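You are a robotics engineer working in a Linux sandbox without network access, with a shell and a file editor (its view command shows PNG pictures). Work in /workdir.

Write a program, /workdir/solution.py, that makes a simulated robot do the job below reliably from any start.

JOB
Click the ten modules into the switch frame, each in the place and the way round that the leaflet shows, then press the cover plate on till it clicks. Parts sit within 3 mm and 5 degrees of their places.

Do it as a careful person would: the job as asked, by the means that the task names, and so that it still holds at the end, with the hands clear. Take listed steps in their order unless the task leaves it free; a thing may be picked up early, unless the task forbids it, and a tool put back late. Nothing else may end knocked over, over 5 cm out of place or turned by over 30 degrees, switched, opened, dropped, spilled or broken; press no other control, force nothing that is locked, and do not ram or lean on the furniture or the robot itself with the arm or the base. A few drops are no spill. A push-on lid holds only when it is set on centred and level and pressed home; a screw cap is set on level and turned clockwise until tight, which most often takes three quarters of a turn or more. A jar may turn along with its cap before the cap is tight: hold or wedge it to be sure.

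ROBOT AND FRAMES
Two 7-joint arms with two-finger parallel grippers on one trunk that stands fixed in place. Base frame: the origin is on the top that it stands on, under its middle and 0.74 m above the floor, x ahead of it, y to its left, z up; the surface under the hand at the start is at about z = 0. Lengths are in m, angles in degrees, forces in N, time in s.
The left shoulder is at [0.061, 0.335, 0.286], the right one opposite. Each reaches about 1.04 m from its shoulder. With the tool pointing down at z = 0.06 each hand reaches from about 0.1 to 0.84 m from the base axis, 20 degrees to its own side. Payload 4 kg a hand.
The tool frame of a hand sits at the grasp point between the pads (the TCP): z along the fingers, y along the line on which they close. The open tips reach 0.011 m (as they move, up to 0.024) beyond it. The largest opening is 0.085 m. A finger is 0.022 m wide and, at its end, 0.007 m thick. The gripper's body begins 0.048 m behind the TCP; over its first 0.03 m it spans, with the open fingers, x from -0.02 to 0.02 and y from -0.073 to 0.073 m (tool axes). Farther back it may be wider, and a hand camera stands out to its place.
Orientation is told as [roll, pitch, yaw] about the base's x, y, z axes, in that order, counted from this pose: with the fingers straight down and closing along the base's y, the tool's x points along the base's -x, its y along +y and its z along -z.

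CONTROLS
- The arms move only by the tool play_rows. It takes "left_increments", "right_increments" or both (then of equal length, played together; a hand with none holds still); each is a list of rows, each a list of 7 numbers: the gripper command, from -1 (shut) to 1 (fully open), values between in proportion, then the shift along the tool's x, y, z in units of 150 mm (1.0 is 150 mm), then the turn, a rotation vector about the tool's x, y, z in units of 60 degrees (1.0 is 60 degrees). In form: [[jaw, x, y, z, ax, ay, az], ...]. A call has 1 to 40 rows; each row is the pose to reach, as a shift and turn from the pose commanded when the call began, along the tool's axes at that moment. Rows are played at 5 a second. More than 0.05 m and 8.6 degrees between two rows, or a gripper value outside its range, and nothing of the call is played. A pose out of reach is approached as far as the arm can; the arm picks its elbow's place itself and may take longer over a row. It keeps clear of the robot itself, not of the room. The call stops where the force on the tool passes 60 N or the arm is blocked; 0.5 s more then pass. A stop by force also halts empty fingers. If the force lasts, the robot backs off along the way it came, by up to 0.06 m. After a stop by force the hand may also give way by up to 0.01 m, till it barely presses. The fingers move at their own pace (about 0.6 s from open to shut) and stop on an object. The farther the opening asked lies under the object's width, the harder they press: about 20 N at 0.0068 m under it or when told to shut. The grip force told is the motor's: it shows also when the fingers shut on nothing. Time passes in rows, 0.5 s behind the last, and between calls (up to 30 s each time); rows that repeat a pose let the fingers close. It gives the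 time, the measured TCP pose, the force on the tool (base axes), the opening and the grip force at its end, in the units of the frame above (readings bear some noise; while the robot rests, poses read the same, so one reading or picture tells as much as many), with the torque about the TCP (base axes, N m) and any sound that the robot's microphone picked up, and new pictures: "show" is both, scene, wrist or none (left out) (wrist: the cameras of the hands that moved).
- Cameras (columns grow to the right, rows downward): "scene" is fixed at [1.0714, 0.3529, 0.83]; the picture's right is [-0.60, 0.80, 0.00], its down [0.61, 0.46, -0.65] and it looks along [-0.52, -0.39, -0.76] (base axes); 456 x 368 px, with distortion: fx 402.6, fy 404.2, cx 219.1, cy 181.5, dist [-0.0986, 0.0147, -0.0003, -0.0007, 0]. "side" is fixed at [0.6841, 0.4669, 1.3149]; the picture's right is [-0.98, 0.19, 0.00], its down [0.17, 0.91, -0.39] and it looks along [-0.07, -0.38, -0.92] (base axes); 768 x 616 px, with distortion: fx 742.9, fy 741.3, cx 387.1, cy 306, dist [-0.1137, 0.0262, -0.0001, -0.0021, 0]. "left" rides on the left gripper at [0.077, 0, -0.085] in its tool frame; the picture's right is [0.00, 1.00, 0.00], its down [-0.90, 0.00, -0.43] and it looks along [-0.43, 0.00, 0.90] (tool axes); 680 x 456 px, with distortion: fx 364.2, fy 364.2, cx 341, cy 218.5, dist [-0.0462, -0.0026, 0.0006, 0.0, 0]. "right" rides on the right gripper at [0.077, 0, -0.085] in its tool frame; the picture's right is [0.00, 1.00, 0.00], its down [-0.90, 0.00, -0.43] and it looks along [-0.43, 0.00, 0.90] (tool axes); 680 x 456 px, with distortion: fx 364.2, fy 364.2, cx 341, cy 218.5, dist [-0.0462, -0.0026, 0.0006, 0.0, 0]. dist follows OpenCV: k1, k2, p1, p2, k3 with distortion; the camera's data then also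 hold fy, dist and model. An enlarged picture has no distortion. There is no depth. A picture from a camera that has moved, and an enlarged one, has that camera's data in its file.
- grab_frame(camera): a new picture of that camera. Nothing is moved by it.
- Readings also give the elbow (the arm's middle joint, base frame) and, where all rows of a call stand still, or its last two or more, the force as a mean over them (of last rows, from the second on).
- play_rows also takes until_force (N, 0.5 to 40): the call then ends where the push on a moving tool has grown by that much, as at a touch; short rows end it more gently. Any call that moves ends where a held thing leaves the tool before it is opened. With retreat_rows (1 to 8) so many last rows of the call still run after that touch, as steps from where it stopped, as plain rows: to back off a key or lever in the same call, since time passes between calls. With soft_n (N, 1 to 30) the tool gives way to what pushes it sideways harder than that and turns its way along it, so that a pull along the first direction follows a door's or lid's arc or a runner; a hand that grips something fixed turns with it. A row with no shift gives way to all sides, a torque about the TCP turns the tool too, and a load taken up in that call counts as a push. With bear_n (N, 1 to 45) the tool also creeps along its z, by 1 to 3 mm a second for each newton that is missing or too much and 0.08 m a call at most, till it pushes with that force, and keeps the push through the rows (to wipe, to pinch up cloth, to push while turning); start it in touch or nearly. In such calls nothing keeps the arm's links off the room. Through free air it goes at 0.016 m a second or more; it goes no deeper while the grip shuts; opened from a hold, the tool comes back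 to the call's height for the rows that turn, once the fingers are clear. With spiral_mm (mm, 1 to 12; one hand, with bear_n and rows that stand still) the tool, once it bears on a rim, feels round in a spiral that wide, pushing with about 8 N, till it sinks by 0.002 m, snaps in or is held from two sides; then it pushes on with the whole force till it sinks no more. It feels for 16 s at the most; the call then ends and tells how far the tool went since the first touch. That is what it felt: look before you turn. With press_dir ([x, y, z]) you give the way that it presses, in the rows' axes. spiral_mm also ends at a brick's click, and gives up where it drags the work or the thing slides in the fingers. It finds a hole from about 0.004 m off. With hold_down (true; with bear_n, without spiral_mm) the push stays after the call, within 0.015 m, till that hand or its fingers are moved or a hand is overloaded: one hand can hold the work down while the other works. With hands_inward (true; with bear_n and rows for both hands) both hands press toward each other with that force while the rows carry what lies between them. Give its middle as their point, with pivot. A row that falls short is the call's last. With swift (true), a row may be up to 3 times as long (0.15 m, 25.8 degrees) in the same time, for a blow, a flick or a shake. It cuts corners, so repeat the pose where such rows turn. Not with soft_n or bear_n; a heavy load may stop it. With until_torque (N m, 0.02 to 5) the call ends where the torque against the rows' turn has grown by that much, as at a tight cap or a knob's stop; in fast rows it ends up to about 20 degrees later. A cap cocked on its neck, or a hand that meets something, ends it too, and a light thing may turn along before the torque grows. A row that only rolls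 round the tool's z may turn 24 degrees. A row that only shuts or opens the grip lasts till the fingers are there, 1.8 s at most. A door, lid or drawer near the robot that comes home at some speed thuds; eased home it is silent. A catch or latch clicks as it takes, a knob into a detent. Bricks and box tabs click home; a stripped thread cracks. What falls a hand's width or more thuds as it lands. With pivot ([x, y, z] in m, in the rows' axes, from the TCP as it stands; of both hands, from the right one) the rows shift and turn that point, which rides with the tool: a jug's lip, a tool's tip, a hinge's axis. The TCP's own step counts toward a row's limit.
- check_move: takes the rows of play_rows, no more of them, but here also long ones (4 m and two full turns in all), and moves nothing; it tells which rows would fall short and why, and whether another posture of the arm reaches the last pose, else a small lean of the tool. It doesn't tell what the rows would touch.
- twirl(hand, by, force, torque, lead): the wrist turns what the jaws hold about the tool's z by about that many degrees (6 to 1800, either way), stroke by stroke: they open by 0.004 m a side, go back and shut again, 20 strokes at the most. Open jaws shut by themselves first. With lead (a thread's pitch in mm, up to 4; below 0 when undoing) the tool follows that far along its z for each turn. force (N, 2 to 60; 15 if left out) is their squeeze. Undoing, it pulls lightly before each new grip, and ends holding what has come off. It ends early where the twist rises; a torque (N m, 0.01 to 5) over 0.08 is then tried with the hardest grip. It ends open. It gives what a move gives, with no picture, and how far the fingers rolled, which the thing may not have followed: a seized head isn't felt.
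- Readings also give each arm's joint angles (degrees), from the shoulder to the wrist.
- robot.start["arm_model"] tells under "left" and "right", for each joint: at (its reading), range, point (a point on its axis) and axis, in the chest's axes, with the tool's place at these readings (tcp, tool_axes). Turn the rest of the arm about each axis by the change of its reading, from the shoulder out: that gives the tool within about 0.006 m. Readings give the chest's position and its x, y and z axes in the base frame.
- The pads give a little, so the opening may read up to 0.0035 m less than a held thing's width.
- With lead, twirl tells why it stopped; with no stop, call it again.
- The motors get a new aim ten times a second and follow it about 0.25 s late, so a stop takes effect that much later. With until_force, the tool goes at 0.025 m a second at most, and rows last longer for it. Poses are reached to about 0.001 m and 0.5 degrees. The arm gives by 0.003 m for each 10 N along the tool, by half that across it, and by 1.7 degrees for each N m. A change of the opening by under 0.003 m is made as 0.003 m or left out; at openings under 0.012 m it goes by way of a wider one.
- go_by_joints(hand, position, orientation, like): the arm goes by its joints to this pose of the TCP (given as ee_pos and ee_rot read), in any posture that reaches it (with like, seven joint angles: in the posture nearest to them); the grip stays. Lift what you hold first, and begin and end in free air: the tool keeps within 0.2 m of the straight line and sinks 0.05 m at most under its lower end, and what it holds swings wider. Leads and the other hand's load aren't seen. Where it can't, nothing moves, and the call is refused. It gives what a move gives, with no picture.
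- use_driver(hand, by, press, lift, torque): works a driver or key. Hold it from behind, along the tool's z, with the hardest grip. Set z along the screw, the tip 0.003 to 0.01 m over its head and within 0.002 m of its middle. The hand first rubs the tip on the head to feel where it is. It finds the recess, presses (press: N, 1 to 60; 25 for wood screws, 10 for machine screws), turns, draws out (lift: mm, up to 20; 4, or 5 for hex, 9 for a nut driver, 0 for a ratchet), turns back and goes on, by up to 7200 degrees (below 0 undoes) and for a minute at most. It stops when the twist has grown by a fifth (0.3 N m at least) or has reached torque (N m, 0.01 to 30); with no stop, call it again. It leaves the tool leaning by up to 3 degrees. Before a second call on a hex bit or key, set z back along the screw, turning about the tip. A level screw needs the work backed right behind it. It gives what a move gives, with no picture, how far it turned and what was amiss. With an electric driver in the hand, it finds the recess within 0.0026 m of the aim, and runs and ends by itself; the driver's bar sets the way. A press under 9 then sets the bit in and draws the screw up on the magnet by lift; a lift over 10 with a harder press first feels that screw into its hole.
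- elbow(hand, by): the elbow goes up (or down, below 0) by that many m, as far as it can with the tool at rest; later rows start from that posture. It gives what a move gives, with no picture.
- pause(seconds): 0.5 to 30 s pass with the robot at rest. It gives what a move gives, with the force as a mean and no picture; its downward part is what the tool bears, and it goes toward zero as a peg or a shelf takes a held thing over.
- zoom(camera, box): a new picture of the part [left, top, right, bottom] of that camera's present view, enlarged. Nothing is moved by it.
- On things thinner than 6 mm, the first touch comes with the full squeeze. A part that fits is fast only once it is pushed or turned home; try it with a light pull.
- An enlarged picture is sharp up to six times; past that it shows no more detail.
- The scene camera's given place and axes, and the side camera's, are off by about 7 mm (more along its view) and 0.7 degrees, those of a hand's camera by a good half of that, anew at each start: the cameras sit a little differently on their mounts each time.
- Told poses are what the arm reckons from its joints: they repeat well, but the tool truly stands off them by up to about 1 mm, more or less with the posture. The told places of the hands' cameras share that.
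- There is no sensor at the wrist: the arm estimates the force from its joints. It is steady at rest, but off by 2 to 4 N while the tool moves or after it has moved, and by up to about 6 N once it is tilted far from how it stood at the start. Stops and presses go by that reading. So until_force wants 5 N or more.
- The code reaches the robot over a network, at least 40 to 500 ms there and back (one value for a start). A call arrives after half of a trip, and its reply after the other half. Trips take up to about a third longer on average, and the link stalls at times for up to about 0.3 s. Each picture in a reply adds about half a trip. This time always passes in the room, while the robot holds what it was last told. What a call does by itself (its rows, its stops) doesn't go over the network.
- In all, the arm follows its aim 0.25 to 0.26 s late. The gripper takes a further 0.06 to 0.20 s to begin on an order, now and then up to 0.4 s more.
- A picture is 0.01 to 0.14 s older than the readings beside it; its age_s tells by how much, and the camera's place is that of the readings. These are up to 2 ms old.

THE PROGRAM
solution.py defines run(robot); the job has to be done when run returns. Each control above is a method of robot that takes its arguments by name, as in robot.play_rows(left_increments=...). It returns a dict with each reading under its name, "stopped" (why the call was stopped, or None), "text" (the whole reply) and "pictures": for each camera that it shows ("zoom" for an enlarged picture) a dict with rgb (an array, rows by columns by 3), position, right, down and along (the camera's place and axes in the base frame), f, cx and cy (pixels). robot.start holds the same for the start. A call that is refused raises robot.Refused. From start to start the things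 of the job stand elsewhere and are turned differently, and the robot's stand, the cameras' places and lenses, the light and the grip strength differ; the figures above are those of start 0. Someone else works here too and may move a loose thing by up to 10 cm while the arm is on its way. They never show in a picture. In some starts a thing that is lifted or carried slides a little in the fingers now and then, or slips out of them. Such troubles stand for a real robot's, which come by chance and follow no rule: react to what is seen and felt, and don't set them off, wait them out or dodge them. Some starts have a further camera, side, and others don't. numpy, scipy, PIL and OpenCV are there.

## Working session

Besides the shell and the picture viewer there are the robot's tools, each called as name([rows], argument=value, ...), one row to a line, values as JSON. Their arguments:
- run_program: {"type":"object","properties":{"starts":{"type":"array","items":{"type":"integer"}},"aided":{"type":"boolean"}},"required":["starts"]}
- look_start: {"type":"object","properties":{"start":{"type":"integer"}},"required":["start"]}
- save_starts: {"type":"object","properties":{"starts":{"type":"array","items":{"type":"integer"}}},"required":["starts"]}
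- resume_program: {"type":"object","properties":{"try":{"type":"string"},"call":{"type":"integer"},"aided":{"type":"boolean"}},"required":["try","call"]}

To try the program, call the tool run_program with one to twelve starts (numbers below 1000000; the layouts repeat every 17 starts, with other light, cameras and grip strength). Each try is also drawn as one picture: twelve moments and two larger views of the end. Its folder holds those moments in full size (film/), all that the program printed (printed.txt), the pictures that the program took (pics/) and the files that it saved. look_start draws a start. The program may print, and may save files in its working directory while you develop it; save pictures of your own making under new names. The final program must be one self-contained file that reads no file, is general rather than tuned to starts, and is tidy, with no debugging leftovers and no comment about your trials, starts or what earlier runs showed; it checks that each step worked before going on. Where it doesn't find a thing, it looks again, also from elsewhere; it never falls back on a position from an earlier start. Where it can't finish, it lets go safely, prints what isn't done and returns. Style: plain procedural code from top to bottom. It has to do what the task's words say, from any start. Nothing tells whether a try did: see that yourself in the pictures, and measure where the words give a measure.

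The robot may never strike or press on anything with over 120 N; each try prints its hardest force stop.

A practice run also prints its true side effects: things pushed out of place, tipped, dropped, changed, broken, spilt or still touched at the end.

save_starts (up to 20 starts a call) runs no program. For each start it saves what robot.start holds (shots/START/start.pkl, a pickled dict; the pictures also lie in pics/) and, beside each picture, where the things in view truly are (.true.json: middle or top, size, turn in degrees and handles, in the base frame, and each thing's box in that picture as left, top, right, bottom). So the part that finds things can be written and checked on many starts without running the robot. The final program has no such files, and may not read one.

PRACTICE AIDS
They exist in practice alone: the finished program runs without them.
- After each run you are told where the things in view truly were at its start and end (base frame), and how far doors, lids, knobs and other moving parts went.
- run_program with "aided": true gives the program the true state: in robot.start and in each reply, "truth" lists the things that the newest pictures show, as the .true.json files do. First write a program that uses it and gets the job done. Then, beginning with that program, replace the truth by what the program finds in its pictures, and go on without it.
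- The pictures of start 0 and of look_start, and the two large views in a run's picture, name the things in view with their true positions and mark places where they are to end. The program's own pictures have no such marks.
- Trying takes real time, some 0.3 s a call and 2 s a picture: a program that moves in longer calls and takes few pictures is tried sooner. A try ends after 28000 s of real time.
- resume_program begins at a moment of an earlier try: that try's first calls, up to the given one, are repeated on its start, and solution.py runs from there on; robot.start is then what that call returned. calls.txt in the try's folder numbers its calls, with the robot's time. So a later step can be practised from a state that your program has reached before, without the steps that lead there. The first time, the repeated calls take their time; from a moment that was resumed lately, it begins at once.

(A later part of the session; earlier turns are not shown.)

```bash
cd /workdir; cat src/70_handle.py
```

```text
# ---------------------------------------------------------------- picking parts up and setting them down

STAND_OFF = 0.06  # from here the hand looks at what it is about to take, and here it arrives with what it brings
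PAD_HALF_WIDTH = 11 * MM


def holds(part):
    """The ways to hold a part as it lies, the best first: the closing axis, and a box as its middle and half sizes."""
    if part.shape is COVER:
        return [(Y, np.array([x, 0, -4]) * MM, np.array([25, 13.1, 4]) * MM) for x in (0, -27, 27, -45, 45)]
    wider = WIDER * part.double
    flange, body = ((0, 0, 26.5), (11 + wider, 22.3, 4.5)), ((0, 0, 11), (9.3 + wider, 19, 11))
    whole = (0, 0, 16.5), (9.3 + wider, 19, 16.5 + 2.5 * part.double)
    ways = {"upright": ((Y, flange), (X, flange)), "side": ((Y, flange), (Z, whole)),
            "end": ((X, flange), (Z, whole)), "face": ((Y, body), (X, body))}
    central = [(axis, *np.multiply(box, MM)) for axis, box in ways[part.way]]
    shifts = [(7 + wider) * MM * X if axis is Y else 14 * MM * Y for axis, _, _ in central]
    return central + [(axis, middle + side * shift, half - shift)
                      for (axis, middle, half), shift in zip(central, shifts) for side in (-1, 1)]


def grips(part, hold, tilts, floor=3.5 * MM):
    """Grips for one hold, tilted about its closing axis, with the fingertips as deep as the floor's height allows.

    A grip has the tool's pose in the part's frame, the width held, its tilt, and by how much it may stop short.
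    """
    axis, point, half = hold
    closing, middle, width = part.pose[:3, :3] @ axis, apply(part.pose, point), 2 * half @ axis
    level = np.cross(closing, -Z) / np.linalg.norm(closing[:2])
    pad = grid(np.arange(-10.5, 11), [0], np.arange(-24.5, 0)) * MM + tip_depth(width) * Z  # a point for each square mm
    for tilt, flip in grid(tilts, (0, 180)):
        axes = np.c_[level, closing, np.cross(level, closing)] @ turn(Z, flip) @ turn(Y, tilt)
        corner = middle[2] - PAD_HALF_WIDTH * abs(axes[2, 0])
        depth = min((floor - corner) / axes[2, 2], 6 * MM)
        T = np.linalg.inv(part.pose) @ pose(middle + axes[:, 2] * (depth - tip_depth(width)), axes)
        shortfalls = [less for less in np.arange(0, 0.02, 2 * MM)
                      if np.all(np.abs(apply(backed_off(T, less), pad) - point) < half, 1).sum() > (80 if less else 40)]
        yield SimpleNamespace(pose=T, width=width, tilt=tilt, shortfalls=shortfalls)


def backed_off(T, distance=STAND_OFF):
    return T @ pose((0, 0, -distance))


def reach_cost(hand, T, before, blocks, near, least_bend=0):
    """The posture for the pose before T, and the cost of going there from near and on to T."""
    posture, cost = best_posture(hand, T, blocks, near)
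    if cost == np.inf or posture[3] < least_bend:
        return None, np.inf
    outset, more = best_posture(hand, before, blocks, posture)
    if more == np.inf or np.abs(outset - posture).max() > 35:
        return None, np.inf
    return outset, cost + more / 2


def body_balls(gap):
    """The hand without its fingers."""
    balls = hand_balls(gap)
    return balls[balls[:, 3] > 0.01]


def finger_room(T, width, blocks):
    """The opening to use round a thing of this width at T, and a cost that grows as the room for the hand shrinks."""
    poses = np.array([backed_off(T, distance) for distance in (0, 0.012, 0.03, STAND_OFF)] + [shifted(T, 0.03 * Z)])
    if clearance(placed(T, hand_balls(width)), blocks) > 0.3 * MM:
        for spare, margin, cost in ((0.015, 2 * MM, 0), (0.008, 2 * MM, 2), (0.005, 0.8 * MM, 5)):
            balls = hand_balls(width + spare)
            balls[balls[:, 3] > 0.01, 3] += 0.006
            if clearance(placed(poses, balls), blocks).min() > margin:
                return width + spare, cost
    return None, np.inf


def pick_choices(part, all_grips):
    """The hands and grips that can take the part, the easiest first."""
    choices = []
    for hand in HANDS:
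        blocks = obstacles(hand, part)
        for grip in all_grips:
            for less in grip.shortfalls:
                T = backed_off(part.pose @ grip.pose, less)
                gap, cost = finger_room(T, grip.width, blocks)
                if gap and clearance(placed(T, body_balls(gap)), stacked(part_blocks(part)[:1])) > 0.004:
                    posture, more = reach_cost(hand, T, backed_off(T), blocks, joints(hand))
                    cost += more + less / (2 * MM) + (hand in world.parked)
                    cost += world.random.uniform(0, 2 * failures(part))
                    choices.append(SimpleNamespace(cost=cost, hand=hand, pose=backed_off(grip.pose, less), gap=gap,
                                                   width=grip.width, tilt=grip.tilt, posture=posture, blocks=blocks))
                    break
    return sorted((choice for choice in choices if choice.cost < np.inf), key=lambda choice: choice.cost)


def free_spots(hand, part, count=10):
    """Bare places on the bench, near the frame and in easy reach of the hand, each with a cost."""
    things = furniture() + world.clutter + all_part_blocks(spare=part)
    bare = (world.bare | cells_in(part_blocks(part), 0.015)) & work_area() & ~cells_in(things)
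    room = cv2.distanceTransform(np.uint8(bare), cv2.DIST_L2, 5) * CELL - part.shape.radius
    reach = np.linalg.norm(CELLS - world.arms[hand].shoulder[:2], axis=2)
    costs = (4 * np.linalg.norm(CELLS - world.frame[:2, 3], axis=2) + 15 * np.maximum(np.abs(reach - 0.48) - 0.08, 0)
             + 40 * np.maximum(0.05 - room, 0) + np.where(room < 0.015, np.inf, 0))
    spots = []
    while len(spots) < count and costs.min() < np.inf:
        spot = CELLS.reshape(-1, 2)[costs.argmin()]
        spots.append((spot, costs.min() + 2 * troubles_at(spot)))
        costs[cells_near(spot, 0.06)] = np.inf
    return spots


def onward_cost(pick, part, T):
    """How hard it would be to go on with the part if it lay at T: to turn it up further, or to lift it upright."""
    lying = make_part(part.shape, T)
    hold, tilts = {"upright": (0, [0]), "face": (1, (-50, 50))}.get(lying.way, (0, (-40, 40)))
    all_grips = [grip for grip in grips(lying, holds(lying)[hold], tilts) if grip.pose[2, 2] < 0 or lying.way == "face"]
    return min(best_posture(pick.hand, T @ grip.pose, pick.blocks, world.parking[pick.hand])[1]
               + finger_room(T @ grip.pose, grip.width, pick.blocks)[1] for grip in all_grips)


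def rest_poses(part, way):
    """The poses in which the part lies this way, but for turns about the vertical."""
    return [rest_pose(part.shape, way) @ flip for flip in (pose(), HALF_TURN)[:1 + (way in ("side", "end"))]]


def set_down_choice(part, pick, way):
    """The cheapest place and turn for setting the part down this way up: cost, its pose there and the posture."""
    choices = []
    for rest in rest_poses(part, way):
        tilt = np.degrees(np.arccos(-(rest @ pick.pose)[2, 2].clip(-1, 1)))
        for (spot, cost), yaw in product(free_spots(pick.hand, part) if tilt < 62 else [], range(0, 360, 30)):
            target = flat_pose(*spot, 0, yaw) @ rest
            T = target @ pick.pose
            cost += finger_room(T, pick.width, pick.blocks)[1] + (tilt / 35) ** 2
            if cost < min(choices, key=first, default=[np.inf])[0]:
                posture, more = reach_cost(pick.hand, T, shifted(T, STAND_OFF * Z), pick.blocks, pick.posture)
                if more < np.inf:
                    choices.append((cost + more + min(onward_cost(pick, part, target), 20), target, posture))
    return min(choices, key=first, default=(np.inf, None, None))


def plan_move(module):
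    """How to bring the module to a better place, upright if it can be: the pick, its pose and the posture, or None."""
    for way, hold in [*product(WAYS, holds(module)[:2]), *product(WAYS, holds(module)[2:])]:
        all_grips = [grip for grip in grips(module, hold, range(-50, 51, 10))
                     if min((rest @ grip.pose)[2, 2] for rest in rest_poses(module, way)) < -0.47]
        picks = sorted(pick_choices(module, all_grips),
                       key=lambda pick: pick.cost + (pick.tilt / 35) ** 2 * (way == module.way))
        choices = []
        for pick in picks[:8]:
            cost, target, posture = set_down_choice(module, pick, way)
            if cost < np.inf:
                choices.append((pick.cost + (pick.tilt / 35) ** 2 + cost, pick, target, posture))
            if len(choices) == 3:
                break
        if choices:
            return min(choices, key=first)[1:]
    return None


def look_again(hand, part):
    """Corrects the part's pose from a close view, and reads a module's face. A part that is not there is forgotten."""
    shape = part.shape
    view = close_view(hand, middle_of(part), shape.radius + 0.02)
    freedom = leeway((3, 3, 1), (0.3, 0.3, 4)) if lies_flat(part) else leeway((3, 3, 2), (2, 2, 4))
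    turns = [nudged(part.pose, np.radians([0, 0, 0, 0, 0, yaw])) for yaw in np.linspace(-0.36, 0.36, 7) / shape.radius]
    starts = [part.pose, search([view], [(shape, T) for T in turns], shift_grid(0.012, 0.8 * MM), 0.8 * MM)[0][1]]
    fits = [fit([view], shape, T, freedom, screens=screens_for(part)) for T in starts]
    likeness, T = max(((judge(view, shape, T, match)[0], T) for T, match in fits), key=first)
    if likeness < 0.62:
        forget(part)
        raise Setback("a part is not where it was")
    part.pose = T
    if shape is not COVER and part.way == "upright":
        part.kind, part.pose = read_face(view, part) or (part.kind, T)


def identify(module):
    """Reads the face of an upright module."""
    hand = working_hand()
    if failures(module) or not sees(hand, middle_of(module), module):
        hand = bring_camera(middle_of(module), 0.22)
    look_again(hand, module)
    if module.kind is None:
        if failures(module) > 1:
            forget(module)
        raise Setback("a module's face could not be read")


def forget(part):
    world.modules = [other for other in world.modules if other is not part]
    world.cover = None if part is world.cover else world.cover
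    world.lost_at = middle_of(part)


def follow_load():
    """Checks that the fingers still hold their part, and moves its pose along with them."""
    load = world.load
    load.part.pose = tool(load.hand) @ load.held
    if opening(load.hand) < 0.01:
        forget(load.part)
        world.load = None
        raise Setback("the part has slipped out of the fingers")


def pick_up(part, pick):
    """Takes the part and lifts it. It becomes the load, with held as its pose in the tool frame."""
    hand, kind = pick.hand, part.kind
    take_turn(hand)
    slide(hand, gap=pick.gap, rest=0)
    travel(hand, backed_off(part.pose @ pick.pose), pick.posture)
    look_again(hand, part)
    T = part.pose @ pick.pose
    if part.kind != kind or apart(T, tool(hand))[1] > 25 or clearance(placed(T, hand_balls(pick.gap)), pick.blocks) < 0:
        raise Setback("the part cannot be taken as planned")
    slide(hand, backed_off(T, 0.035), rest=1)
    if lower(hand, T) > 1.5 * MM and lower(hand, T) > 3 * MM:
        forget(part)
        raise Setback("the fingers met something")
    slide(hand, gap=0, rest=0)
    if abs(opening(hand) - pick.width) > 5 * MM:
        forget(part)
        slide(hand, gap=pick.gap, rest=0)
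        raise Setback("the part is not between the fingers")
    world.load = SimpleNamespace(hand=hand, part=part, held=np.linalg.inv(tool(hand)) @ part.pose)
    slide(hand, shifted(tool(hand), STAND_OFF * Z), step=0.012, rest=0)
    follow_load()


def carry(target, posture):
    """Brings the load to the stand-off over its target pose."""
    load = world.load
    points = apply(load.held, np.vstack([load.part.shape.corners, load.part.shape.points[::8]]))
    T = shifted(target, STAND_OFF * Z) @ np.linalg.inv(load.held)
    travel(load.hand, T, posture, point_balls(points), load.part)
    follow_load()


def pose_in_fingers(view, shape, T, held):
    """The pose of a part that may have slid and turned from held between the pads of the tool at T, or None."""
    freedom = leeway((2, 1, 2), (0.7, 4, 0.7), T[:3, :3])
    results = []
    for slips in (grid([0], (0, 3, 6), (0, -5, 5)), grid(range(-8, 9, 4), (0, 4, 8), range(-24, 25, 6))):
        for x, z, angle in slips:
            about_pads = pose((x * MM, 0, 0.018 + z * MM), turn(Y, angle)) @ pose((0, 0, -0.018))
            found, match = fit([view], shape, T @ about_pads @ held, freedom, reaches=(2, 1.4, 1, 0.6, 0.4))
            likeness, contrast = judge(view, shape, found, match)
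            doubt = np.dot(apart(found @ pose(shape.middle), T @ held @ pose(shape.middle)), (1 / 0.04, 1 / 80))
            score = likeness + contrast + 0.7 * support(match) + explained(match) / 60 - doubt
            results.append((score, likeness + support(match), found))
        _, quality, found = max(results, key=first)
        if quality > 1.7:
            break
    return found if quality > 1.2 else None


def measure_load():
    """Finds how the load sits in the fingers. Returns whether that is clear."""
    follow_load()
    load = world.load
    view = close_view(load.hand, middle_of(load.part), load.part.shape.radius + 0.015)
    found = pose_in_fingers(view, load.part.shape, tool(load.hand), load.held)
    if found is not None:
        load.part.pose, load.held = found, np.linalg.inv(tool(load.hand)) @ found
    return found is not None


def let_go(hand, spare):
    """Opens the fingers by this much."""
    world.load = None
    slide(hand, gap=min(opening(hand) + spare, FULL_OPENING), rest=0)


def set_down(target, posture):
    """Carries the load to its target pose on the bench and leaves it there."""
    load = world.load
    carry(target, posture)
    measure_load()
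    T = target @ np.linalg.inv(load.held)
    slide(load.hand, shifted(T, 0.045 * Z), rest=1)
    height = lower(load.hand, shifted(T, -MM * Z), force=8)
    follow_load()
    if height > 8 * MM:
        world.bare &= ~cells_near(target[:3, 3], 0.04)
        raise Setback("the place for the part is taken")
    load.part.pose = shifted(target, (tool(load.hand) - T)[:3, 3] * [1, 1, 0])
    load.part.way = way_of(target)
    let_go(load.hand, 0.015)
    slide(load.hand, backed_off(tool(load.hand)), step=0.012, rest=1)


def tips_on(point, axes):
    """The tool pose with these axes that sets the lowest edge of the shut fingertips on the point."""
    low_side = -np.sign(axes[2, 0].round(2)) * axes[:, 0]
    return pose(point - axes[:, 2] * tip_depth(0) - low_side * [5 * MM, 5 * MM, PAD_HALF_WIDTH], axes)


def plan_drag(module):
    """How to draw the module toward more room: the hand, its pose on the module, its posture before, and the shift."""
    points = apply(module.pose, module.shape.corners)
    top = np.append(middle_of(module)[:2], points[:, 2].max())
    things = stacked(furniture() + room_blocks()[1:] + all_part_blocks(module) + world.clutter)
    balls = point_balls(points)
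    choices = []
    for direction in range(0, 360, 30):
        for length in range(10, 70, 10):
            shift = turn(Z, direction) @ X * length * MM
            if clearance(placed(pose(shift), balls), things) < min(clearance(balls, things), 0) - 2 * MM:
                break
            room = min(clearance(point_balls([top + shift + 0.015 * Z]), things), 0.06) + length * MM / 5
            reach = min(np.linalg.norm((top + shift - arm.shoulder)[:2]) for arm in world.arms.values())
            choices.append((max(reach, 0.8) - room + world.random.uniform(0, 0.01 * failures(module)), shift))
    shift = cheapest(choices, "the module is wedged in")[1]
    choices = []
    for hand in HANDS:
        blocks = obstacles(hand, module)
        for yaw, tilt in grid(range(0, 360, 20), range(-60, 61, 15)):
            T = tips_on(top, turn(Z, yaw) @ turn(Y, tilt) @ DOWN)
            if clearance(placed(np.array([T, shifted(T, shift), backed_off(T)]), hand_balls(0)), blocks).min() > 2 * MM:
                posture, cost = reach_cost(hand, T, backed_off(T), blocks, joints(hand))
                choices.append((cost + abs(tilt) / 15, hand, T, posture))
    return *cheapest(choices, "no hand can get at the module")[1:], shift


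def drag(module):
    """Sets the shut fingertips on a module that no grip can take, and draws it toward more room."""
    hand, T, posture, shift = plan_drag(module)
    take_turn(hand)
    slide(hand, gap=0, rest=0)
    travel(hand, backed_off(T), posture)
    forget(module)
    slide(hand, backed_off(T, 0.02), rest=1)
    if lower(hand, backed_off(T, -4 * MM), force=6) < 0.01:
        slide(hand, shifted(tool(hand), shift), step=0.003, bear_n=7, press_dir=(-tool(hand)[2, :3]).tolist())
    slide(hand, backed_off(tool(hand)), step=0.012, rest=1)


def move_module(module):
    """Sets the module down at a free place, upright if that can be done in one go."""
    plan = plan_move(module)
    if plan is None:
        world.troubles.append(middle_of(module))
        return drag(module)
    pick, target, posture = plan
    if way_of(target) == module.way:
        world.troubles.append(middle_of(module))
    pick_up(module, pick)
    set_down(target, posture)


def put_back():
    """Sets the load down at a free place, upright if it can be."""
    load = world.load
    rise(load.hand, max(0.1 - middle_of(load.part)[2], 0))
    measure_load()
    pick = SimpleNamespace(hand=load.hand, pose=np.linalg.inv(load.held), width=opening(load.hand),
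                           posture=joints(load.hand), blocks=obstacles(load.hand, load.part))
    for way in WAYS:
        cost, target, posture = set_down_choice(load.part, pick, way)
        if cost < np.inf:
            return set_down(target, posture)
    raise Setback("there is no place for the part")
```

```bash
cd /workdir; cat dev/build.py dev/log.py dev/drop.py dev/aid.py dev/st.py dev/ed.py; cat src/78_search.py src/80_cover.py
```

```text
import glob,sys
def source(): return ''.join(open(f).read() for f in sorted(glob.glob('/workdir/src/*.py')))
if __name__=='__main__':
    s=source()
    for f in sys.argv[1:]: s+='\n\n'+open(f).read()
    open('/workdir/solution.py','w').write(s); print(s.count('\n'),'lines')
import pickle, time as _time, functools, traceback, sys, glob
DEV = SimpleNamespace(n=0, out=open('calls.pk', 'wb') if __name__ != 'replay' else None, k=0, dir='.', j=[], verbose=True, view=None, fit=None)
def _pack(r):
    r = dict(r); r['pictures'] = {c: dict(p, rgb=cv2.imencode('.png', p['rgb'], [cv2.IMWRITE_PNG_COMPRESSION, 1])[1]) for c, p in (r.get('pictures') or {}).items()}
    return r
np.set_printoptions(legacy='1.25', suppress=True, linewidth=200)
DEV.log = open('log.txt', 'w') if DEV.out else sys.stdout
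def L(*a): print('[%d %.0fs]' % (DEV.n, world.now['t']), *a, file=DEV.log, flush=True)
def P(T): return '(%.1f %.1f %.1f | %.1f %.1f)' % (*T[:3, 3] * 1e3, heading(T[:, 0]) if abs(T[2, 0]) < .7 else heading(T[:, 1]) - 90, np.degrees(np.arccos(np.clip(abs(T[2, 2]), 0, 1))))
def M(m): return '%s/%s%s %s' % (m.kind, m.way, '2' if m.double else '', P(m.pose))
_command = command
DEV.t0 = _time.time(); DEV.setbacks = 0; DEV.limit = 4500
def guard():
    if _time.time() - DEV.t0 > DEV.limit or DEV.setbacks > 40: raise RuntimeError('dev guard')
def command(name, **a):
    guard()
    try: r = _command(name, **a)
    except Setback as e:
        L('REFUSED', e)
        if DEV.out: pickle.dump((name, a, str(e)), DEV.out)
        raise
    DEV.n += 1
    if DEV.out: pickle.dump((name, a, _pack(r)), DEV.out); DEV.out.flush()
    extra = [l for l in r['text'].split('\n') if not l.startswith(('t:', 'left', 'right', 'chest'))]
    if name not in ('zoom', 'grab_frame') and (extra or r['stopped']): L(name, r['stopped'] and r['stopped'][:90], [e[:90] for e in extra if not e.startswith('stopped')])
    return r
def show(view, items, tag):
    im = np.uint8(np.clip(view.rgb[:, :, ::-1] * (110 / np.median(view.rgb.max(2))) ** .7, 0, 255)); im[view.open == 0] //= 2
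    for shape, T, m in items:
        px, _, vis = edge_pixels(view, shape, T)
        for k, u in enumerate(px):
            if (m.visible if m else vis)[k]: cv2.circle(im, u.round().astype(int).tolist(), 1, (0, 255, 0) if m is None or m.weights[k] > .25 else (0, 0, 255), -1)
    DEV.k += 1; cv2.imwrite('%s/v%03d_%d_%s.jpg' % (DEV.dir, DEV.n, DEV.k, tag), im, [cv2.IMWRITE_JPEG_QUALITY, 80])
def checkpoint(tag):
    w = {k: v for k, v in vars(world).items() if k != 'robot'}
    pickle.dump(w, open('%s/w%03d_%s.pk' % (DEV.dir, DEV.n, tag), 'wb'))
def wrap(name, after, always=False):
    f = globals()[name]
    def g(*a, **k):
        try: r = f(*a, **k)
        except Setback as e:
            if not getattr(e, 'told', 0): L(name, 'SETBACK', e); e.told = 1; DEV.setbacks += 1; guard()
            if always: after(None, *a, **k)
            raise
        after(r, *a, **k); return r
    globals()[name] = g
_cv = close_view
def close_view(*a): DEV.view = _cv(*a); return DEV.view
wrap('fit', lambda r, views, shape, *a, **k: setattr(DEV, 'fit', (shape, *r)))
def top(n=3): j = sorted(DEV.j, key=lambda x: -x[0] - x[1])[:n]; DEV.j = []; return j
def _fm(r, view, point, *a, **k):
    L('module near', point[:2].round(3), r and M(r), 'judged', top()); show(view, [(r.shape, r.pose, None)] if r else [], 'mod')
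wrap('judge', lambda r, *a: DEV.j.append(tuple(round(float(x), 2) for x in r)))
wrap('find_module', _fm)
def _ff(r, view, shape, *a):
    L('flat', r is not None, P(DEV.fit[1]), round(support(DEV.fit[2]), 2)); show(view, [DEV.fit], 'flat')
wrap('find_flat_part', _ff)
wrap('calibrate', lambda r, h: L('cal', h, P(world.frame), (world.mount_errors[h][:3, 3] * 1e3).round(2), Rotation.from_matrix(world.mount_errors[h][:3, :3]).as_rotvec(degrees=True).round(2)))
wrap('wide_view', lambda r, h: show(r, [], 'wide'))
wrap('plan_way', lambda r, h, goal, *a, **k: len(r) > 2 and L(' vias', len(r) - 2))
wrap('travel', lambda r, h, T, q, *a, **k: L(' travel', h, P(T), 'q', q.round(), 'dq', np.abs(joints(h) - q).max().round(1)))
def _la(r, hand, m, *a):
    L('again', M(m), 'judged', top()); show(DEV.view, [(m.shape, m.pose, None)], 'again')
wrap('look_again', _la, True)
_ml = measure_load
def measure_load():
    ld = world.load; held = ld.held; DEV.j = []; r = _ml(); m = ld.part; view = DEV.view
    d = ld.held @ np.linalg.inv(held); c = np.array([0, 0, .018]); match = match_edges(view, m.shape, m.pose, .0005)
    L('held: slip', ((apply(d, c) - c) * 1e3).round(1), Rotation.from_matrix(d[:3, :3]).as_rotvec(degrees=True).round(1), r, 'like %.2f sup %.2f' % (max(j[0] for j in DEV.j), support(match)), 'gap', opening(ld.hand), len(DEV.j)); DEV.j = []
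    show(view, [(m.shape, m.pose, match)], 'held'); return r
def PK(p): return '%s tilt %d w %.1f gap %.1f cost %.1f' % (p.hand, p.tilt, p.width * 1e3, p.gap * 1e3, p.cost)
wrap('plan_move', lambda r, m: L('plan_move', M(m), r and (PK(r[0]), '->', way_of(r[1]), P(r[1]))))
wrap('plan_drag', lambda r, m: L('DRAG', M(m), r[0], P(r[1]), r[3].round(3)))
wrap('plan_fit', lambda r, m, s: L('plan_fit', M(m), s, r and (PK(r[0]), r[1].round())))
wrap('plan_cover', lambda r: L('plan_cover', M(world.cover), PK(r[0]), (r[0].pose[:3, 3] * 1e3).round(1), r[2].round()))
wrap('plan_press', lambda r, p: L('plan_press', r[0], P(r[1]), r[2].round()))
def _sl(r, hand, T=None, *a, **k):
    k.pop('press_dir', 0)
    L(' slide', k, T is not None and ((tool(hand) - T)[:3, 3] * 1e3).round(1), 'z %.1f' % (tool(hand)[2, 3] * 1e3), 'F', r[hand + '_contact_force'], 'gap', opening(hand))
wrap('slide', _sl)
def _fs(r, hand, *a):
    _, T, m = DEV.fit; L('frame seen', r is not world.frame, ((T - world.frame)[:3, 3] * 1e3).round(1), '%.1f sup %.2f of %d' % (apart(T, world.frame)[1], support(m), m.visible.sum())); show(DEV.view, [DEV.fit], 'frame'); DEV.frame = r
wrap('frame_as_seen', _fs)
def _cs(r, hand, m):
    _, T, match = DEV.fit; t = seat(DEV.frame, m.slot); L('seat', m.kind, r is not None, ((T - t)[:3, 3] * 1e3).round(1), '%.1f sup %.2f of %d' % (apart(T, t)[1], support(match), match.visible.sum()), DEV.face); show(DEV.view, [DEV.fit], 'seat')
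wrap('check_seat', _cs, True)
wrap('read_face', lambda r, *a: setattr(DEV, 'face', r and r[0]))
wrap('click_in', lambda r, m: L('CLICK', m.kind, m.slot, m.clicked, m.full_presses))
wrap('next_step', lambda r: checkpoint('step'))
wrap('recover', lambda r: (L('recovered', world.load and 'LOADED'), checkpoint('recovered')))
wrap('find_parts', lambda r, f, **k: L('PARTS', len(world.modules), world.cover is not None, [(T[:2, 3].round(3), h[:2].round(3)) for T, h in world.clutter]))
DEV.es = []
wrap('edge_score', lambda r, *a: DEV.es.append(round(float(r), 2)))
_sn = stray_near
def stray_near(views, shape, point):
    guard(); DEV.es = []; t = _time.process_time(); checkpoint('tile') if getattr(DEV, 'tiled', 0) != DEV.n else 0; DEV.tiled = DEV.n
    r = _sn(views, shape, point)
    L('stray', (point * 1e3).round().tolist(), MODULE.index(shape) if 0 else int(shape is MODULE[1]), r and M(r), max(DEV.es, default=0), '%.1fs' % (_time.process_time() - t))
    if r:
        for v in views: show(v, [(r.shape, r.pose, match_edges(v, r.shape, r.pose, .0005, screens_for()))], 'stray')
    return r
wrap('find_cover', lambda r, v: world.cover and L('cover', M(world.cover)))
wrap('note_seat', lambda r, m, s: L('note_seat', M(m), m.slot))
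def resume(robot, path):
    begin(robot); vars(world).update(pickle.load(open(glob.glob('/workdir/runs/' + path + '*')[0], 'rb'))); world.robot = robot; world.now.update(robot.start)
    vars(world).setdefault('troubles', [])
    for p in parts(): p.shape = COVER if p.kind == 'cover' else MODULE[p.double]
def begin(robot):
    if DEV.out: pickle.dump(('start', {}, _pack(robot.start)), DEV.out)
_run = run
def run(robot):
    begin(robot)
    try: _run(robot)
    except Exception as e: L('CRASH', traceback.format_exc()); print('CRASH', repr(e)[:100])
    L('END', len(still_to_do()), 'wall %.0f cpu %.0f' % (_time.time() - DEV.t0, _time.process_time()))
# stress test: lets loads fall over the frame, the board and the cover
DEV.rs = None; DEV.drops = 0; DEV.limit = 4500
_carry = carry
def carry(target, posture):
    if DEV.rs is None: DEV.rs = np.random.default_rng(int(world.frame[0, 3] * 1e7) % 100000)
    rs = DEV.rs; ld = world.load; cover = ld.part.shape is COVER
    to_slot = target[2, 3] > .02
    if DEV.drops < 5 + 2 * cover and rs.random() < (.5 if cover else .4 if to_slot else .05):
        u = rs.random()
        if cover: xy = rs.normal(0, .02, 2) + target[:2, 3] + rs.uniform(0, .9) ** 2 * (ld.part.pose - target)[:2, 3]
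        elif u < .4 and to_slot: xy = target[:2, 3] + rs.normal(0, .005, 2)
        elif u < .88: xy = apply(world.frame, np.append(rs.uniform(-1, 1, 2) * [.11, .085], 0))[:2]
        else: xy = apply(world.cover.pose, np.append(rs.uniform(-1, 1, 2) * [.09, .075], 0))[:2]
        for k in range(12):
            t = nudged(pose((*xy, rs.uniform(.005, .04) + (.035 if cover else .012)), target[:3, :3]), np.r_[0, 0, 0, np.radians(rs.normal(0, (3, 3, 15) if cover else (6, 6, 10 + 5 * k)))])
            T = shifted(t, STAND_OFF * Z) @ np.linalg.inv(ld.held); q, c = best_posture(ld.hand, T, obstacles(ld.hand, ld.part), joints(ld.hand))
            if c < np.inf:
                _carry(t, q); DEV.drops += 1; DEV.setbacks -= 1; L("DROP", M(ld.part)); slide(ld.hand, gap=min(opening(ld.hand) + .03, .085)); slide(ld.hand, gap=0); follow_load()
    _carry(target, posture)
# aided labelling: logs the truth and vetoes false finds
def true_things():
    t = world.now.get('truth') or []
    return t['things'] if isinstance(t, dict) else t
def true_near(p, cover=False):
    c = [(np.linalg.norm(np.subtract(t['centre'], p)), t['name'], t['centre'], t['yaw'], t['tilt']) for t in true_things() if 'centre' in t and (('cover' in t['name']) if cover else any(w in t['name'] for w in ('switch', 'module', 'regulator')) and 'frame' not in t['name'])]
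    return min(c, default=(9, None, None))
_sna = stray_near
def stray_near(views, shape, point):
    r = _sna(views, shape, point)
    if r:
        d = true_near(middle_of(r)); L('TRUTH', 'ok' if d[0] < .009 else 'FALSE', round(d[0] * 1e3, 1), d[1:])
    else:
        for t in true_things():
            if 'centre' in t and any(w in t['name'] for w in ('switch', 'module', 'regulator')) and 'frame' not in t['name'] and np.abs(np.subtract(t['centre'], point))[:2].max() < .026 and all(np.linalg.norm(middle_of(m) - t['centre']) > .015 for m in world.modules):
                L('TRUTH overlooked', t['name'], t['centre'], t['yaw'], t['tilt'])
    return r
_fst = find_strays
def find_strays(focus):
    _fst(focus)
    if len(world.modules) < 10: L('MISSED', focus.round(3))
import sys,glob,re,collections
for d in sorted(glob.glob('/workdir/runs/%s*'%sys.argv[1])):
    s=open(d+'/log.txt').read(); c=collections.Counter(re.findall(r'SETBACK (.*)',s)); last=s.strip().split('\n')[-1]
    print(d.split('/')[-1], last[:100], 'left tool:',s.count('left the tool'), 'unheard:', len(re.findall(r'CLICK.*(False|True 3)',s)), dict(c))
def sub(f,a,b):
    f='/workdir/'+f; s=open(f).read(); assert s.count(a)==1,(f,s.count(a),a); open(f,'w').write(s.replace(a,b))


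# ---------------------------------------------------------------- looking for parts, wherever they have got to

def views_round(points, radius):
    """For each of these places, which lie close together, enlarged pictures from three sides."""
    views, sides = [], []
    for _ in range(3):
        hand = bring_camera(np.mean(points, 0), 0.2 + radius, leans=(13, 25, 38), wish=lambda along: (
            10 * abs(along[2] + 0.9) + sum(15 * max(0.7 - np.linalg.norm(along - side), 0) for side in sides)))
        views.append([close_view(hand, point, radius) for point in points])
        sides.append(eye(views[-1][0])[:3, 2])
    return list(zip(*views))


def edge_score(views, shape, T, screens):
    """The share of the shape's visible edges that these pictures show."""
    matches = [match_edges(view, shape, T, 0.7 * MM, screens) for view in views]
    visible = sum(match.visible.sum() for match in matches)
    return sum(strengths(match).sum() for match in matches) / max(visible, 80)


def find_cover(views):
    """Looks closely at the cover if these views show it. It may lie askew on something."""
    guess = rough_cover(views)
    if guess is None:
        return
    hand = bring_camera(guess[:3, 3], 0.33, leans=(13, 25, 38, 50))
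    T = find_flat_part(close_view(hand, guess[:3, 3], 0.14), COVER, guess, 0.04)
    if T is None:
        views = views_round([guess[:3, 3]], 0.16)[0]
        slants = range(-24, 25, 8)
        guesses = [(COVER, levelled(guess, height * MM) @ pose(axes=turn(Z, yaw) @ turn(X, roll) @ turn(Y, pitch)))
                   for height, yaw, roll, pitch in grid(range(8, 81, 12), range(-9, 10, 3), slants, slants)]
        poses = [fit(views, COVER, T, leeway((5, 5, 10), (6, 6, 4)), reaches=(7, 5, 4, 3, 2, 1.2, 0.7))[0]
                 for _, T in search(views, guesses, shift_grid(0.05, 3 * MM), 3 * MM)[:20]]
        score, T = max(((edge_score(views, COVER, T, screens_for()), T) for T in poses), key=first)
        if score < 0.7:
            return
    world.cover = make_part(COVER, T if apart(T, world.frame)[1] < 90 else T @ HALF_TURN)
    if not world.battens:
        world.battens = [block(levelled(T, 0), (-0.054, -0.087, 0), (0.054, 0.087, BATTEN_HEIGHT - 2 * MM))]
    note_seat(world.cover, ["front"])


def note_seat(part, slots):
    """Notes it if the part has fallen right into one of these slots."""
    flips = (pose(), HALF_TURN) if part.kind in ("blank", "cover") else [pose()]
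    for slot, flip in product(slots, flips):
        distance, angle = apart(part.pose @ flip, seat(world.frame, slot))
        if distance < 5.5 * MM and angle < 3:
            part.slot, part.pose = slot, seat(world.frame, slot)


def edge_worth(view):
    """How much an edge at each pixel tells of an unknown thing: less where a known thing has one."""
    worth = np.ones(view.open.shape, np.float32)
    frame = frame_shape([module.slot for module in world.modules])
    for shape, T, part in [(frame, world.frame, None)] + [(part.shape, part.pose, part) for part in parts()]:
        match = match_edges(view, shape, T, MM, screens_for(part))
        ends = project(view, apply(T, shape.points[:, None] + np.array([[-3], [3]]) * MM * shape.tangents[:, None]))
        lines = list(ends[match.visible].round().astype(np.int32))
        cv2.polylines(worth, lines, False, 0.4, int(2.4 * MM * match.scale) + 1)
    return worth


def room_round(shape, T):
    """How far a module at T is from all that is known, or (below zero) how deep it is in it."""
    bars = [block(world.frame, ring(-12, *bar)[2], ring(0, *bar)[0]) for bar in FRAME_BARS]
    blocks = room_blocks()[:1] + leaflet_blocks() + bars + [board_block()]
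    blocks += [each for part in parts() for each in solid_blocks(part)]
    points = apply(T, np.vstack([shape.corners, shape.points, shape.middle]))
    return clearance(point_balls(points), stacked(blocks))


def slot_guesses(point):
    """Poses of a module that has fallen straight or cocked into an open slot near the point."""
    seats = [seat(world.frame, slot) for slot in open_slots()]
    ways = [pose(2 * MM * Z)] + [pose(0.035 * Z, turn(axis, 25)) @ pose(-0.023 * Z) for axis in (X, -X, Y, -Y)]
    return [T @ way for T, way in product(seats, ways) if np.linalg.norm((T[:3, 3] - point)[:2]) < 0.04]


def stray_near(views, shape, point):
    """The module of this shape that the views show lying anyhow near the point, or None."""
    attitudes = [turn(Z, yaw) @ turn(X, tilt) @ turn(Z, spin)
                 for tilt, yaw in grid(range(0, 181, 15), range(0, 360, 15))
                 for spin in np.linspace(0, 180, 1 + int(11.5 * np.sin(np.radians(tilt))), endpoint=False)]
    guesses = search(views, [(shape, pose(point - axes @ shape.middle, axes)) for axes in attitudes],
                     shift_grid(0.026, 2 * MM, np.arange(-0.044, 0.04, 0.003)), 1.8 * MM, edge_worth)
    poses, screens, best = [T for _, T in guesses[:40]] + slot_guesses(point), screens_for(), []
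    for _ in range(4):
        poses = [fit(views, shape, T, leeway((3, 3, 3), (8, 8, 8)), (3, 2, 1.4, 1, 0.6), screens)[0] for T in poses]
        best += [(edge_score(views, shape, T, screens), T) for T in poses if -3 * MM < room_round(shape, T) < 0.02]
        best = sorted((each for each in best if each[0] > 0.6), key=first)[-3:]
        poses = [nudged(T @ pose(shape.middle), world.random.normal(0, [2 * MM] * 3 + [0.2] * 3)) @ pose(-shape.middle)
                 for _, T in best * 5]
    return make_part(shape, best[-1][1]) if best and best[-1][0] > 0.76 else None


def find_strays(focus):
    """Looks for the missing modules on and beside all that stands on the bench, first near the focus."""
    foot = block(world.leaflet, (-LEAFLET_WIDTH / 2, -0.01, 0), (LEAFLET_WIDTH / 2, -0.01, 0))
    things = [board_block(), foot] + world.battens + world.clutter + (solid_blocks(world.cover) if world.cover else [])
    lattice = np.s_[world.random.integers(12)::12, world.random.integers(12)::12]
    points = sorted(cells_at(0.055)[lattice][(cells_in(things, 0.035) & work_area())[lattice]],
                    key=lambda point: np.linalg.norm(point - focus))
    while points and missing_shapes():
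        near = [point for point in points if np.linalg.norm(point - points[0]) < 0.07]
        points = [point for point in points if np.linalg.norm(point - near[0]) >= 0.07]
        try:
            sights = views_round(near, 0.072)
        except Setback:
            continue
        for point, views in zip(near, sights):
            for module in filter(None, (stray_near(views, shape, point) for shape in missing_shapes())):
                note_module(module)
                if module.way == "upright":
                    module.kind, module.pose = read_face(views[0], module) or (None, module.pose)
                    note_seat(module, [slot for slot in open_slots() if kind_for(slot) == module.kind])


def find_parts(focus):
    """Surveys the bench, first round the focus, until the cover and all ten modules are known."""
    examined = []
    for views, seen in survey(focus):
        correct_leaflet(views)
        bare = bench_map(views, 0.012)[0]
        world.bare = np.where(seen, bare, world.bare)
        world.modules = [module for module in world.modules
                         if not (lies_flat(module) and (seen & bare)[cells_near(middle_of(module), 2 * CELL)].all())]
        try:
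            if world.cover is None:
                find_cover(views)
            find_modules(views, seen, examined)
        except Setback:
            continue
        if world.cover and not missing_shapes():
            return
    find_strays(focus)


# ---------------------------------------------------------------- putting the cover on

COVER_RELEASE = 4 * MM  # how far the fingers open to let the cover go


def release_pose(target, held):
    """The tool pose over the cover's target at which the fingers, in its windows, just clear the modules."""
    T, blocks = target @ np.linalg.inv(held), stacked(all_part_blocks(spare=world.cover))
    poses = np.array([shifted(T, lift * MM * Z) for lift in range(10, 40)])
    rooms = [clearance(placed(poses, hand_balls(COVER_BAR + spare)), blocks) for spare in (0, COVER_RELEASE)]
    return poses[np.argmax(np.min(rooms, 0) > MM)]


def plan_cover():
    """How to take the cover by its middle bar and bring it over the frame: the pick, its target and the posture."""
    cover = world.cover
    choices = []
    for hold in holds(cover):
        underside = apply(cover.pose, hold[1])[2] - COVER_THICKNESS / 2
        all_grips = list(grips(cover, hold, range(-55, 56, 5), max(underside + 0.7 * MM, 2 * MM)))
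        for pick, flip in product(pick_choices(cover, all_grips), (pose(), HALF_TURN)):
            target = seat(world.frame, "front") @ flip
            T = release_pose(target, np.linalg.inv(pick.pose))
            before = shifted(target, STAND_OFF * Z) @ pick.pose
            posture, cost = reach_cost(pick.hand, T, before, pick.blocks, pick.posture)
            drop = (T - target @ pick.pose)[2, 3]
            sight = (T @ world.cameras[pick.hand].mount)[:3, 2]
            cost += (pick.tilt / 22) ** 2 + 6 * sight[2] + drop / (4 * MM) + abs(hold[1][0]) / 0.015
            cost += 20 * (flip is HALF_TURN)
            choices.append((pick.cost + cost, pick, target, posture))
    return cheapest(choices, "no hand can bring the cover to the frame")[1:]


def fit_cover():
    """Holds the cover just over the modules, lines it up and lets it down round them."""
    cover = world.cover
    pick, target, posture = plan_cover()
    hand = pick.hand
    pick_up(cover, pick)
    carry(target, posture)
    for height in (0.03, 0.012):
        if not measure_load():
            raise Setback("the cover has slid in the fingers")
        slide_exactly(hand, shifted(release_pose(target, world.load.held), height * Z))
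    measure_load()
    T = release_pose(target, world.load.held)
    slide_exactly(hand, frame_as_seen(hand) @ np.linalg.inv(world.frame) @ T, step=0.005)
    follow_load()
    let_go(hand, COVER_RELEASE)
    cover.slot, cover.pose = "front", seat(world.frame, "front")
    rise(hand, STAND_OFF)
    check_seat(hand, cover)
```

```bash
cd /workdir; cat src/00_head.py src/20_parts.py; grep -n "def lies_flat" -A8 src/*.py; grep -n "def failures" -A8 src/*.py; grep -n "def troubles_at" -A6 src/*.py
```

```text
"""Clicks ten modules into a switch frame as its leaflet shows, then presses the cover plate on.

Lengths are in m unless marked mm, angles in degrees. A pose is a 4 x 4 matrix in the base frame.
"""
from itertools import product
from types import SimpleNamespace

import cv2
import numpy as np
from numpy.lib.stride_tricks import sliding_window_view
from scipy.optimize import least_squares
from scipy.spatial import ConvexHull
from scipy.spatial.transform import Rotation

MM = 0.001
X, Y, Z = np.eye(3)
HANDS = ("left", "right")
DOWN = np.diag([-1.0, 1.0, -1.0])  # the tool's axes at zero roll, pitch and yaw
HALF_TURN = np.diag([-1.0, -1.0, 1.0, 1.0])
FULL_OPENING = 0.0852

# The leaflet, with the frame's label toward the reader: the top row, then the bottom row, left to right.
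LEAFLET_ROWS = (("light switch", "light switch", "fan regulator", "light switch", "light switch"),
                ("power switch", "indicator", "socket", "blank", "charger"))

# All that is known of the robot and the room; run() fills it.
world = SimpleNamespace()


class Setback(Exception):
    """A step did not work out."""




# ---------------------------------------------------------------- the parts

# A module's origin is the middle of its back, z points to its face and y to the top of its face.
FLANGE_LOW = 22 * MM  # the foot of the flange, which comes to lie on the frame
WIDER = 11.25  # mm on either side, for a double module


def module_shape(wider):
    body = [ring(0, 7.7 + wider, 17.4), ring(4, 9.3 + wider, 19), ring(22, 9.3 + wider, 19)]
    flange = [ring(22, 11 + wider, 22.3), ring(30, 11 + wider, 22.3), ring(31, 10 + wider, 21.3)]
    return make_shape(loft_edges(body[1:]) + outline(body[0]) + loft_edges(flange[:2]), [body, flange], 3 * MM)


MODULE = module_shape(0), module_shape(WIDER)  # a single one and a double one

# What each face shows: x, y, z in mm, and the colour there in a light that makes the bench look like WOOD.
WOOD, WHITE, GREY, DARK, BLACK = (120, 95, 65), (190, 187, 160), (125, 127, 113), (62, 61, 54), (45, 45, 38)
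RED, ORANGE, GREEN, BLUE = (175, 60, 45), (200, 120, 25), (80, 170, 70), (60, 100, 165)
FACES = {
    "light switch": [(0, 12.7, 32.5, RED), (0, 6, 33, WHITE), (0, -6, 34, WHITE), (0, -12.7, 34.5, WHITE)],
    "power switch": [(0, 12.7, 32.5, WHITE), (0, 6, 33, RED), (0, -6, 34, RED), (0, -12.7, 34.5, RED)],
    "indicator": [(0, 12, 34, ORANGE), (0, 6, 34, ORANGE), (0, -6, 31, WHITE), (0, -12, 31, WHITE)],
    "charger": [(3, 9, 31, BLUE), (-3, 9, 31, BLUE), (0, 0, 31, DARK), (0, -7, 31, DARK), (0, -12, 31, GREEN)],
    "blank": [(0, y, 31, GREY) for y in (14, 12, 6, -6, -12, -14)],
    "socket": [(0, 11.5, 31, BLACK), (9.5, -9.5, 31, BLACK), (-9.5, -9.5, 31, BLACK), (0, 0, 31, WHITE)],
    "fan regulator": [(0, 9, 43, BLACK), (0, 4, 43, BLACK), (0, -7, 43, GREY), (7, 0, 43, GREY), (-17, 17, 31, WHITE)],
}
DOUBLE_KINDS = ("socket", "fan regulator")

# What stands out of a face: half x, half y and the height of its top in mm.
KNOBS = {"light switch": (8.5, 18, 35), "power switch": (8.5, 18, 35), "indicator": (6, 15, 34),
         "fan regulator": (13, 13, 43)}

# The frame's origin is the middle of its top, y points away from its label.
FRAME_HEIGHT, BOARD_HEIGHT = 48.4 * MM, 12 * MM
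ROW_Y, SLOT_X = (36, -36), (-56.25, -33.75, 0, 33.75, 56.25)  # mm
SLOTS = list(product(range(2), range(5)))  # row and column


def frame_shape(filled=()):
    """The frame, with the flanges of modules in these slots."""
    rings = [ring(0, 83, 68), ring(-5, 83, 68)]
    solids = [rings[:]]
    for row, column in SLOTS:
        x, y = SLOT_X[column], ROW_Y[row]
        wider = 0 if x else WIDER
        if (row, column) in filled:
            rings.append(ring(8.5, 10.7 + wider, 22, x, y))
            solids.append([ring(0, 10.7 + wider, 22, x, y), rings[-1]])
        else:
            rings.append(ring(0, 9.7 + wider, 19.4, x, y))
    return make_shape([edge for corners in rings for edge in outline(corners)], solids, 5 * MM)


FRAME = frame_shape()
FRAME_BARS = [(83, 16.6, 0, 0), (83, 6.3, 0, 61.7), (83, 6.3, 0, -61.7), (8.5, 68, 74.5, 0), (8.5, 68, -74.5, 0)]

# The cover's origin is the middle of its top. It lies on battens at first.
COVER_THICKNESS, COVER_BAR, BATTEN_HEIGHT = 8 * MM, 26.2 * MM, 18 * MM
COVER_RINGS = [ring(0, 89, 74), ring(-8, 89, 74)] + [ring(0, 68, 22.9, 0, y) for y in ROW_Y]
COVER_BARS = [(89, 13.1, 0, 0), (89, 7.55, 0, 66.45), (89, 7.55, 0, -66.45), (10.5, 74, 78.5, 0), (10.5, 74, -78.5, 0)]
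COVER = make_shape([edge for corners in COVER_RINGS for edge in outline(corners)],
                   [[ring(0, *bar), ring(-8, *bar)] for bar in COVER_BARS], 5 * MM)

# The leaflet's origin is the middle of its front foot, y points to its back.
LEAFLET_WIDTH, LEAFLET_DEPTH, LEAFLET_HEIGHT, LEAFLET_LEAN = 0.42, 0.193, 0.265, 25

# The ways in which a part can lie on the bench.
WAYS = {"upright": np.eye(3), "side": turn(Y, -84.6), "end": turn(X, 79.6), "face": turn(Y, 180)}


def rest_pose(shape, way):
    """The pose in which the shape lies this way on the bench, with its middle over the origin."""
    corners = shape.corners @ WAYS[way].T
    low, high = corners.min(0), corners.max(0)
    return pose(-np.append((low + high)[:2] / 2, low[2]), WAYS[way])


def way_of(T):
    return ("side", "end", "upright" if T[2, 2] > 0 else "face")[np.abs(T[2, :3]).argmax()]


def make_part(shape, T):
    """The record of a module or the cover."""
    return SimpleNamespace(shape=shape, pose=T, way=way_of(T), double=shape is MODULE[1], slot=None, clicked=False,
                           kind="cover" if shape is COVER else None, full_presses=0)


def middle_of(part):
    return apply(part.pose, part.shape.middle)


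def lies_flat(part):
    """Whether the part rests on the bench itself."""
    rest = rest_pose(part.shape, part.way)
    slant = np.abs(np.abs(part.pose[2, :3]) - np.abs(rest[2, :3])).max()
    return abs(part.pose[2, 3] - rest[2, 3]) < 4 * MM and slant < 0.06


def troubles_at(point):
    """How many steps have failed with a part at this place."""
    return sum(np.linalg.norm(each[:2] - point[:2]) < 0.03 for each in world.troubles)


def failures(part):
    return troubles_at(middle_of(part))


def parts():
    return world.modules + [world.cover] * (world.cover is not None)
src/20_parts.py:95:def lies_flat(part):
src/20_parts.py-96-    """Whether the part rests on the bench itself."""
src/20_parts.py-97-    rest = rest_pose(part.shape, part.way)
src/20_parts.py-98-    slant = np.abs(np.abs(part.pose[2, :3]) - np.abs(rest[2, :3])).max()
src/20_parts.py-99-    return abs(part.pose[2, 3] - rest[2, 3]) < 4 * MM and slant < 0.06
src/20_parts.py-100-
src/20_parts.py-101-
src/20_parts.py-102-def troubles_at(point):
src/20_parts.py-103-    """How many steps have failed with a part at this place."""
src/20_parts.py:107:def failures(part):
src/20_parts.py-108-    return troubles_at(middle_of(part))
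src/20_parts.py-109-
src/20_parts.py-110-
src/20_parts.py-111-def parts():
src/20_parts.py-112-    return world.modules + [world.cover] * (world.cover is not None)
src/20_parts.py:102:def troubles_at(point):
src/20_parts.py-103-    """How many steps have failed with a part at this place."""
src/20_parts.py-104-    return sum(np.linalg.norm(each[:2] - point[:2]) < 0.03 for each in world.troubles)
src/20_parts.py-105-
src/20_parts.py-106-
src/20_parts.py-107-def failures(part):
src/20_parts.py-108-    return troubles_at(middle_of(part))
```

View /workdir/runs/023_start48/v687_158_frame.jpg

```text
The path /workdir/runs/023_start48/v687_158_frame.jpg does not exist. Please provide a valid path.
```

```bash
cd /workdir; ls -la runs/023_start48/ | grep -E "v68|film|w68"; cat runs/023_start48/printed.txt | head
```

```text
-rw-r--r--  1 agent agent 1411743 Jan  1  1970 film.png
-rw-r--r--  1 agent agent   31545 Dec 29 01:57 v686_158_frame.jpg
-rw-r--r--  1 agent agent   28467 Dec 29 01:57 v687_159_seat.jpg
-rw-r--r--  1 agent agent 1241349 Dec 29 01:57 w687_recovered.pk
-rw-r--r--  1 agent agent 1239243 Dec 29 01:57 w687_step.pk
CRASH RuntimeError('dev guard')
```

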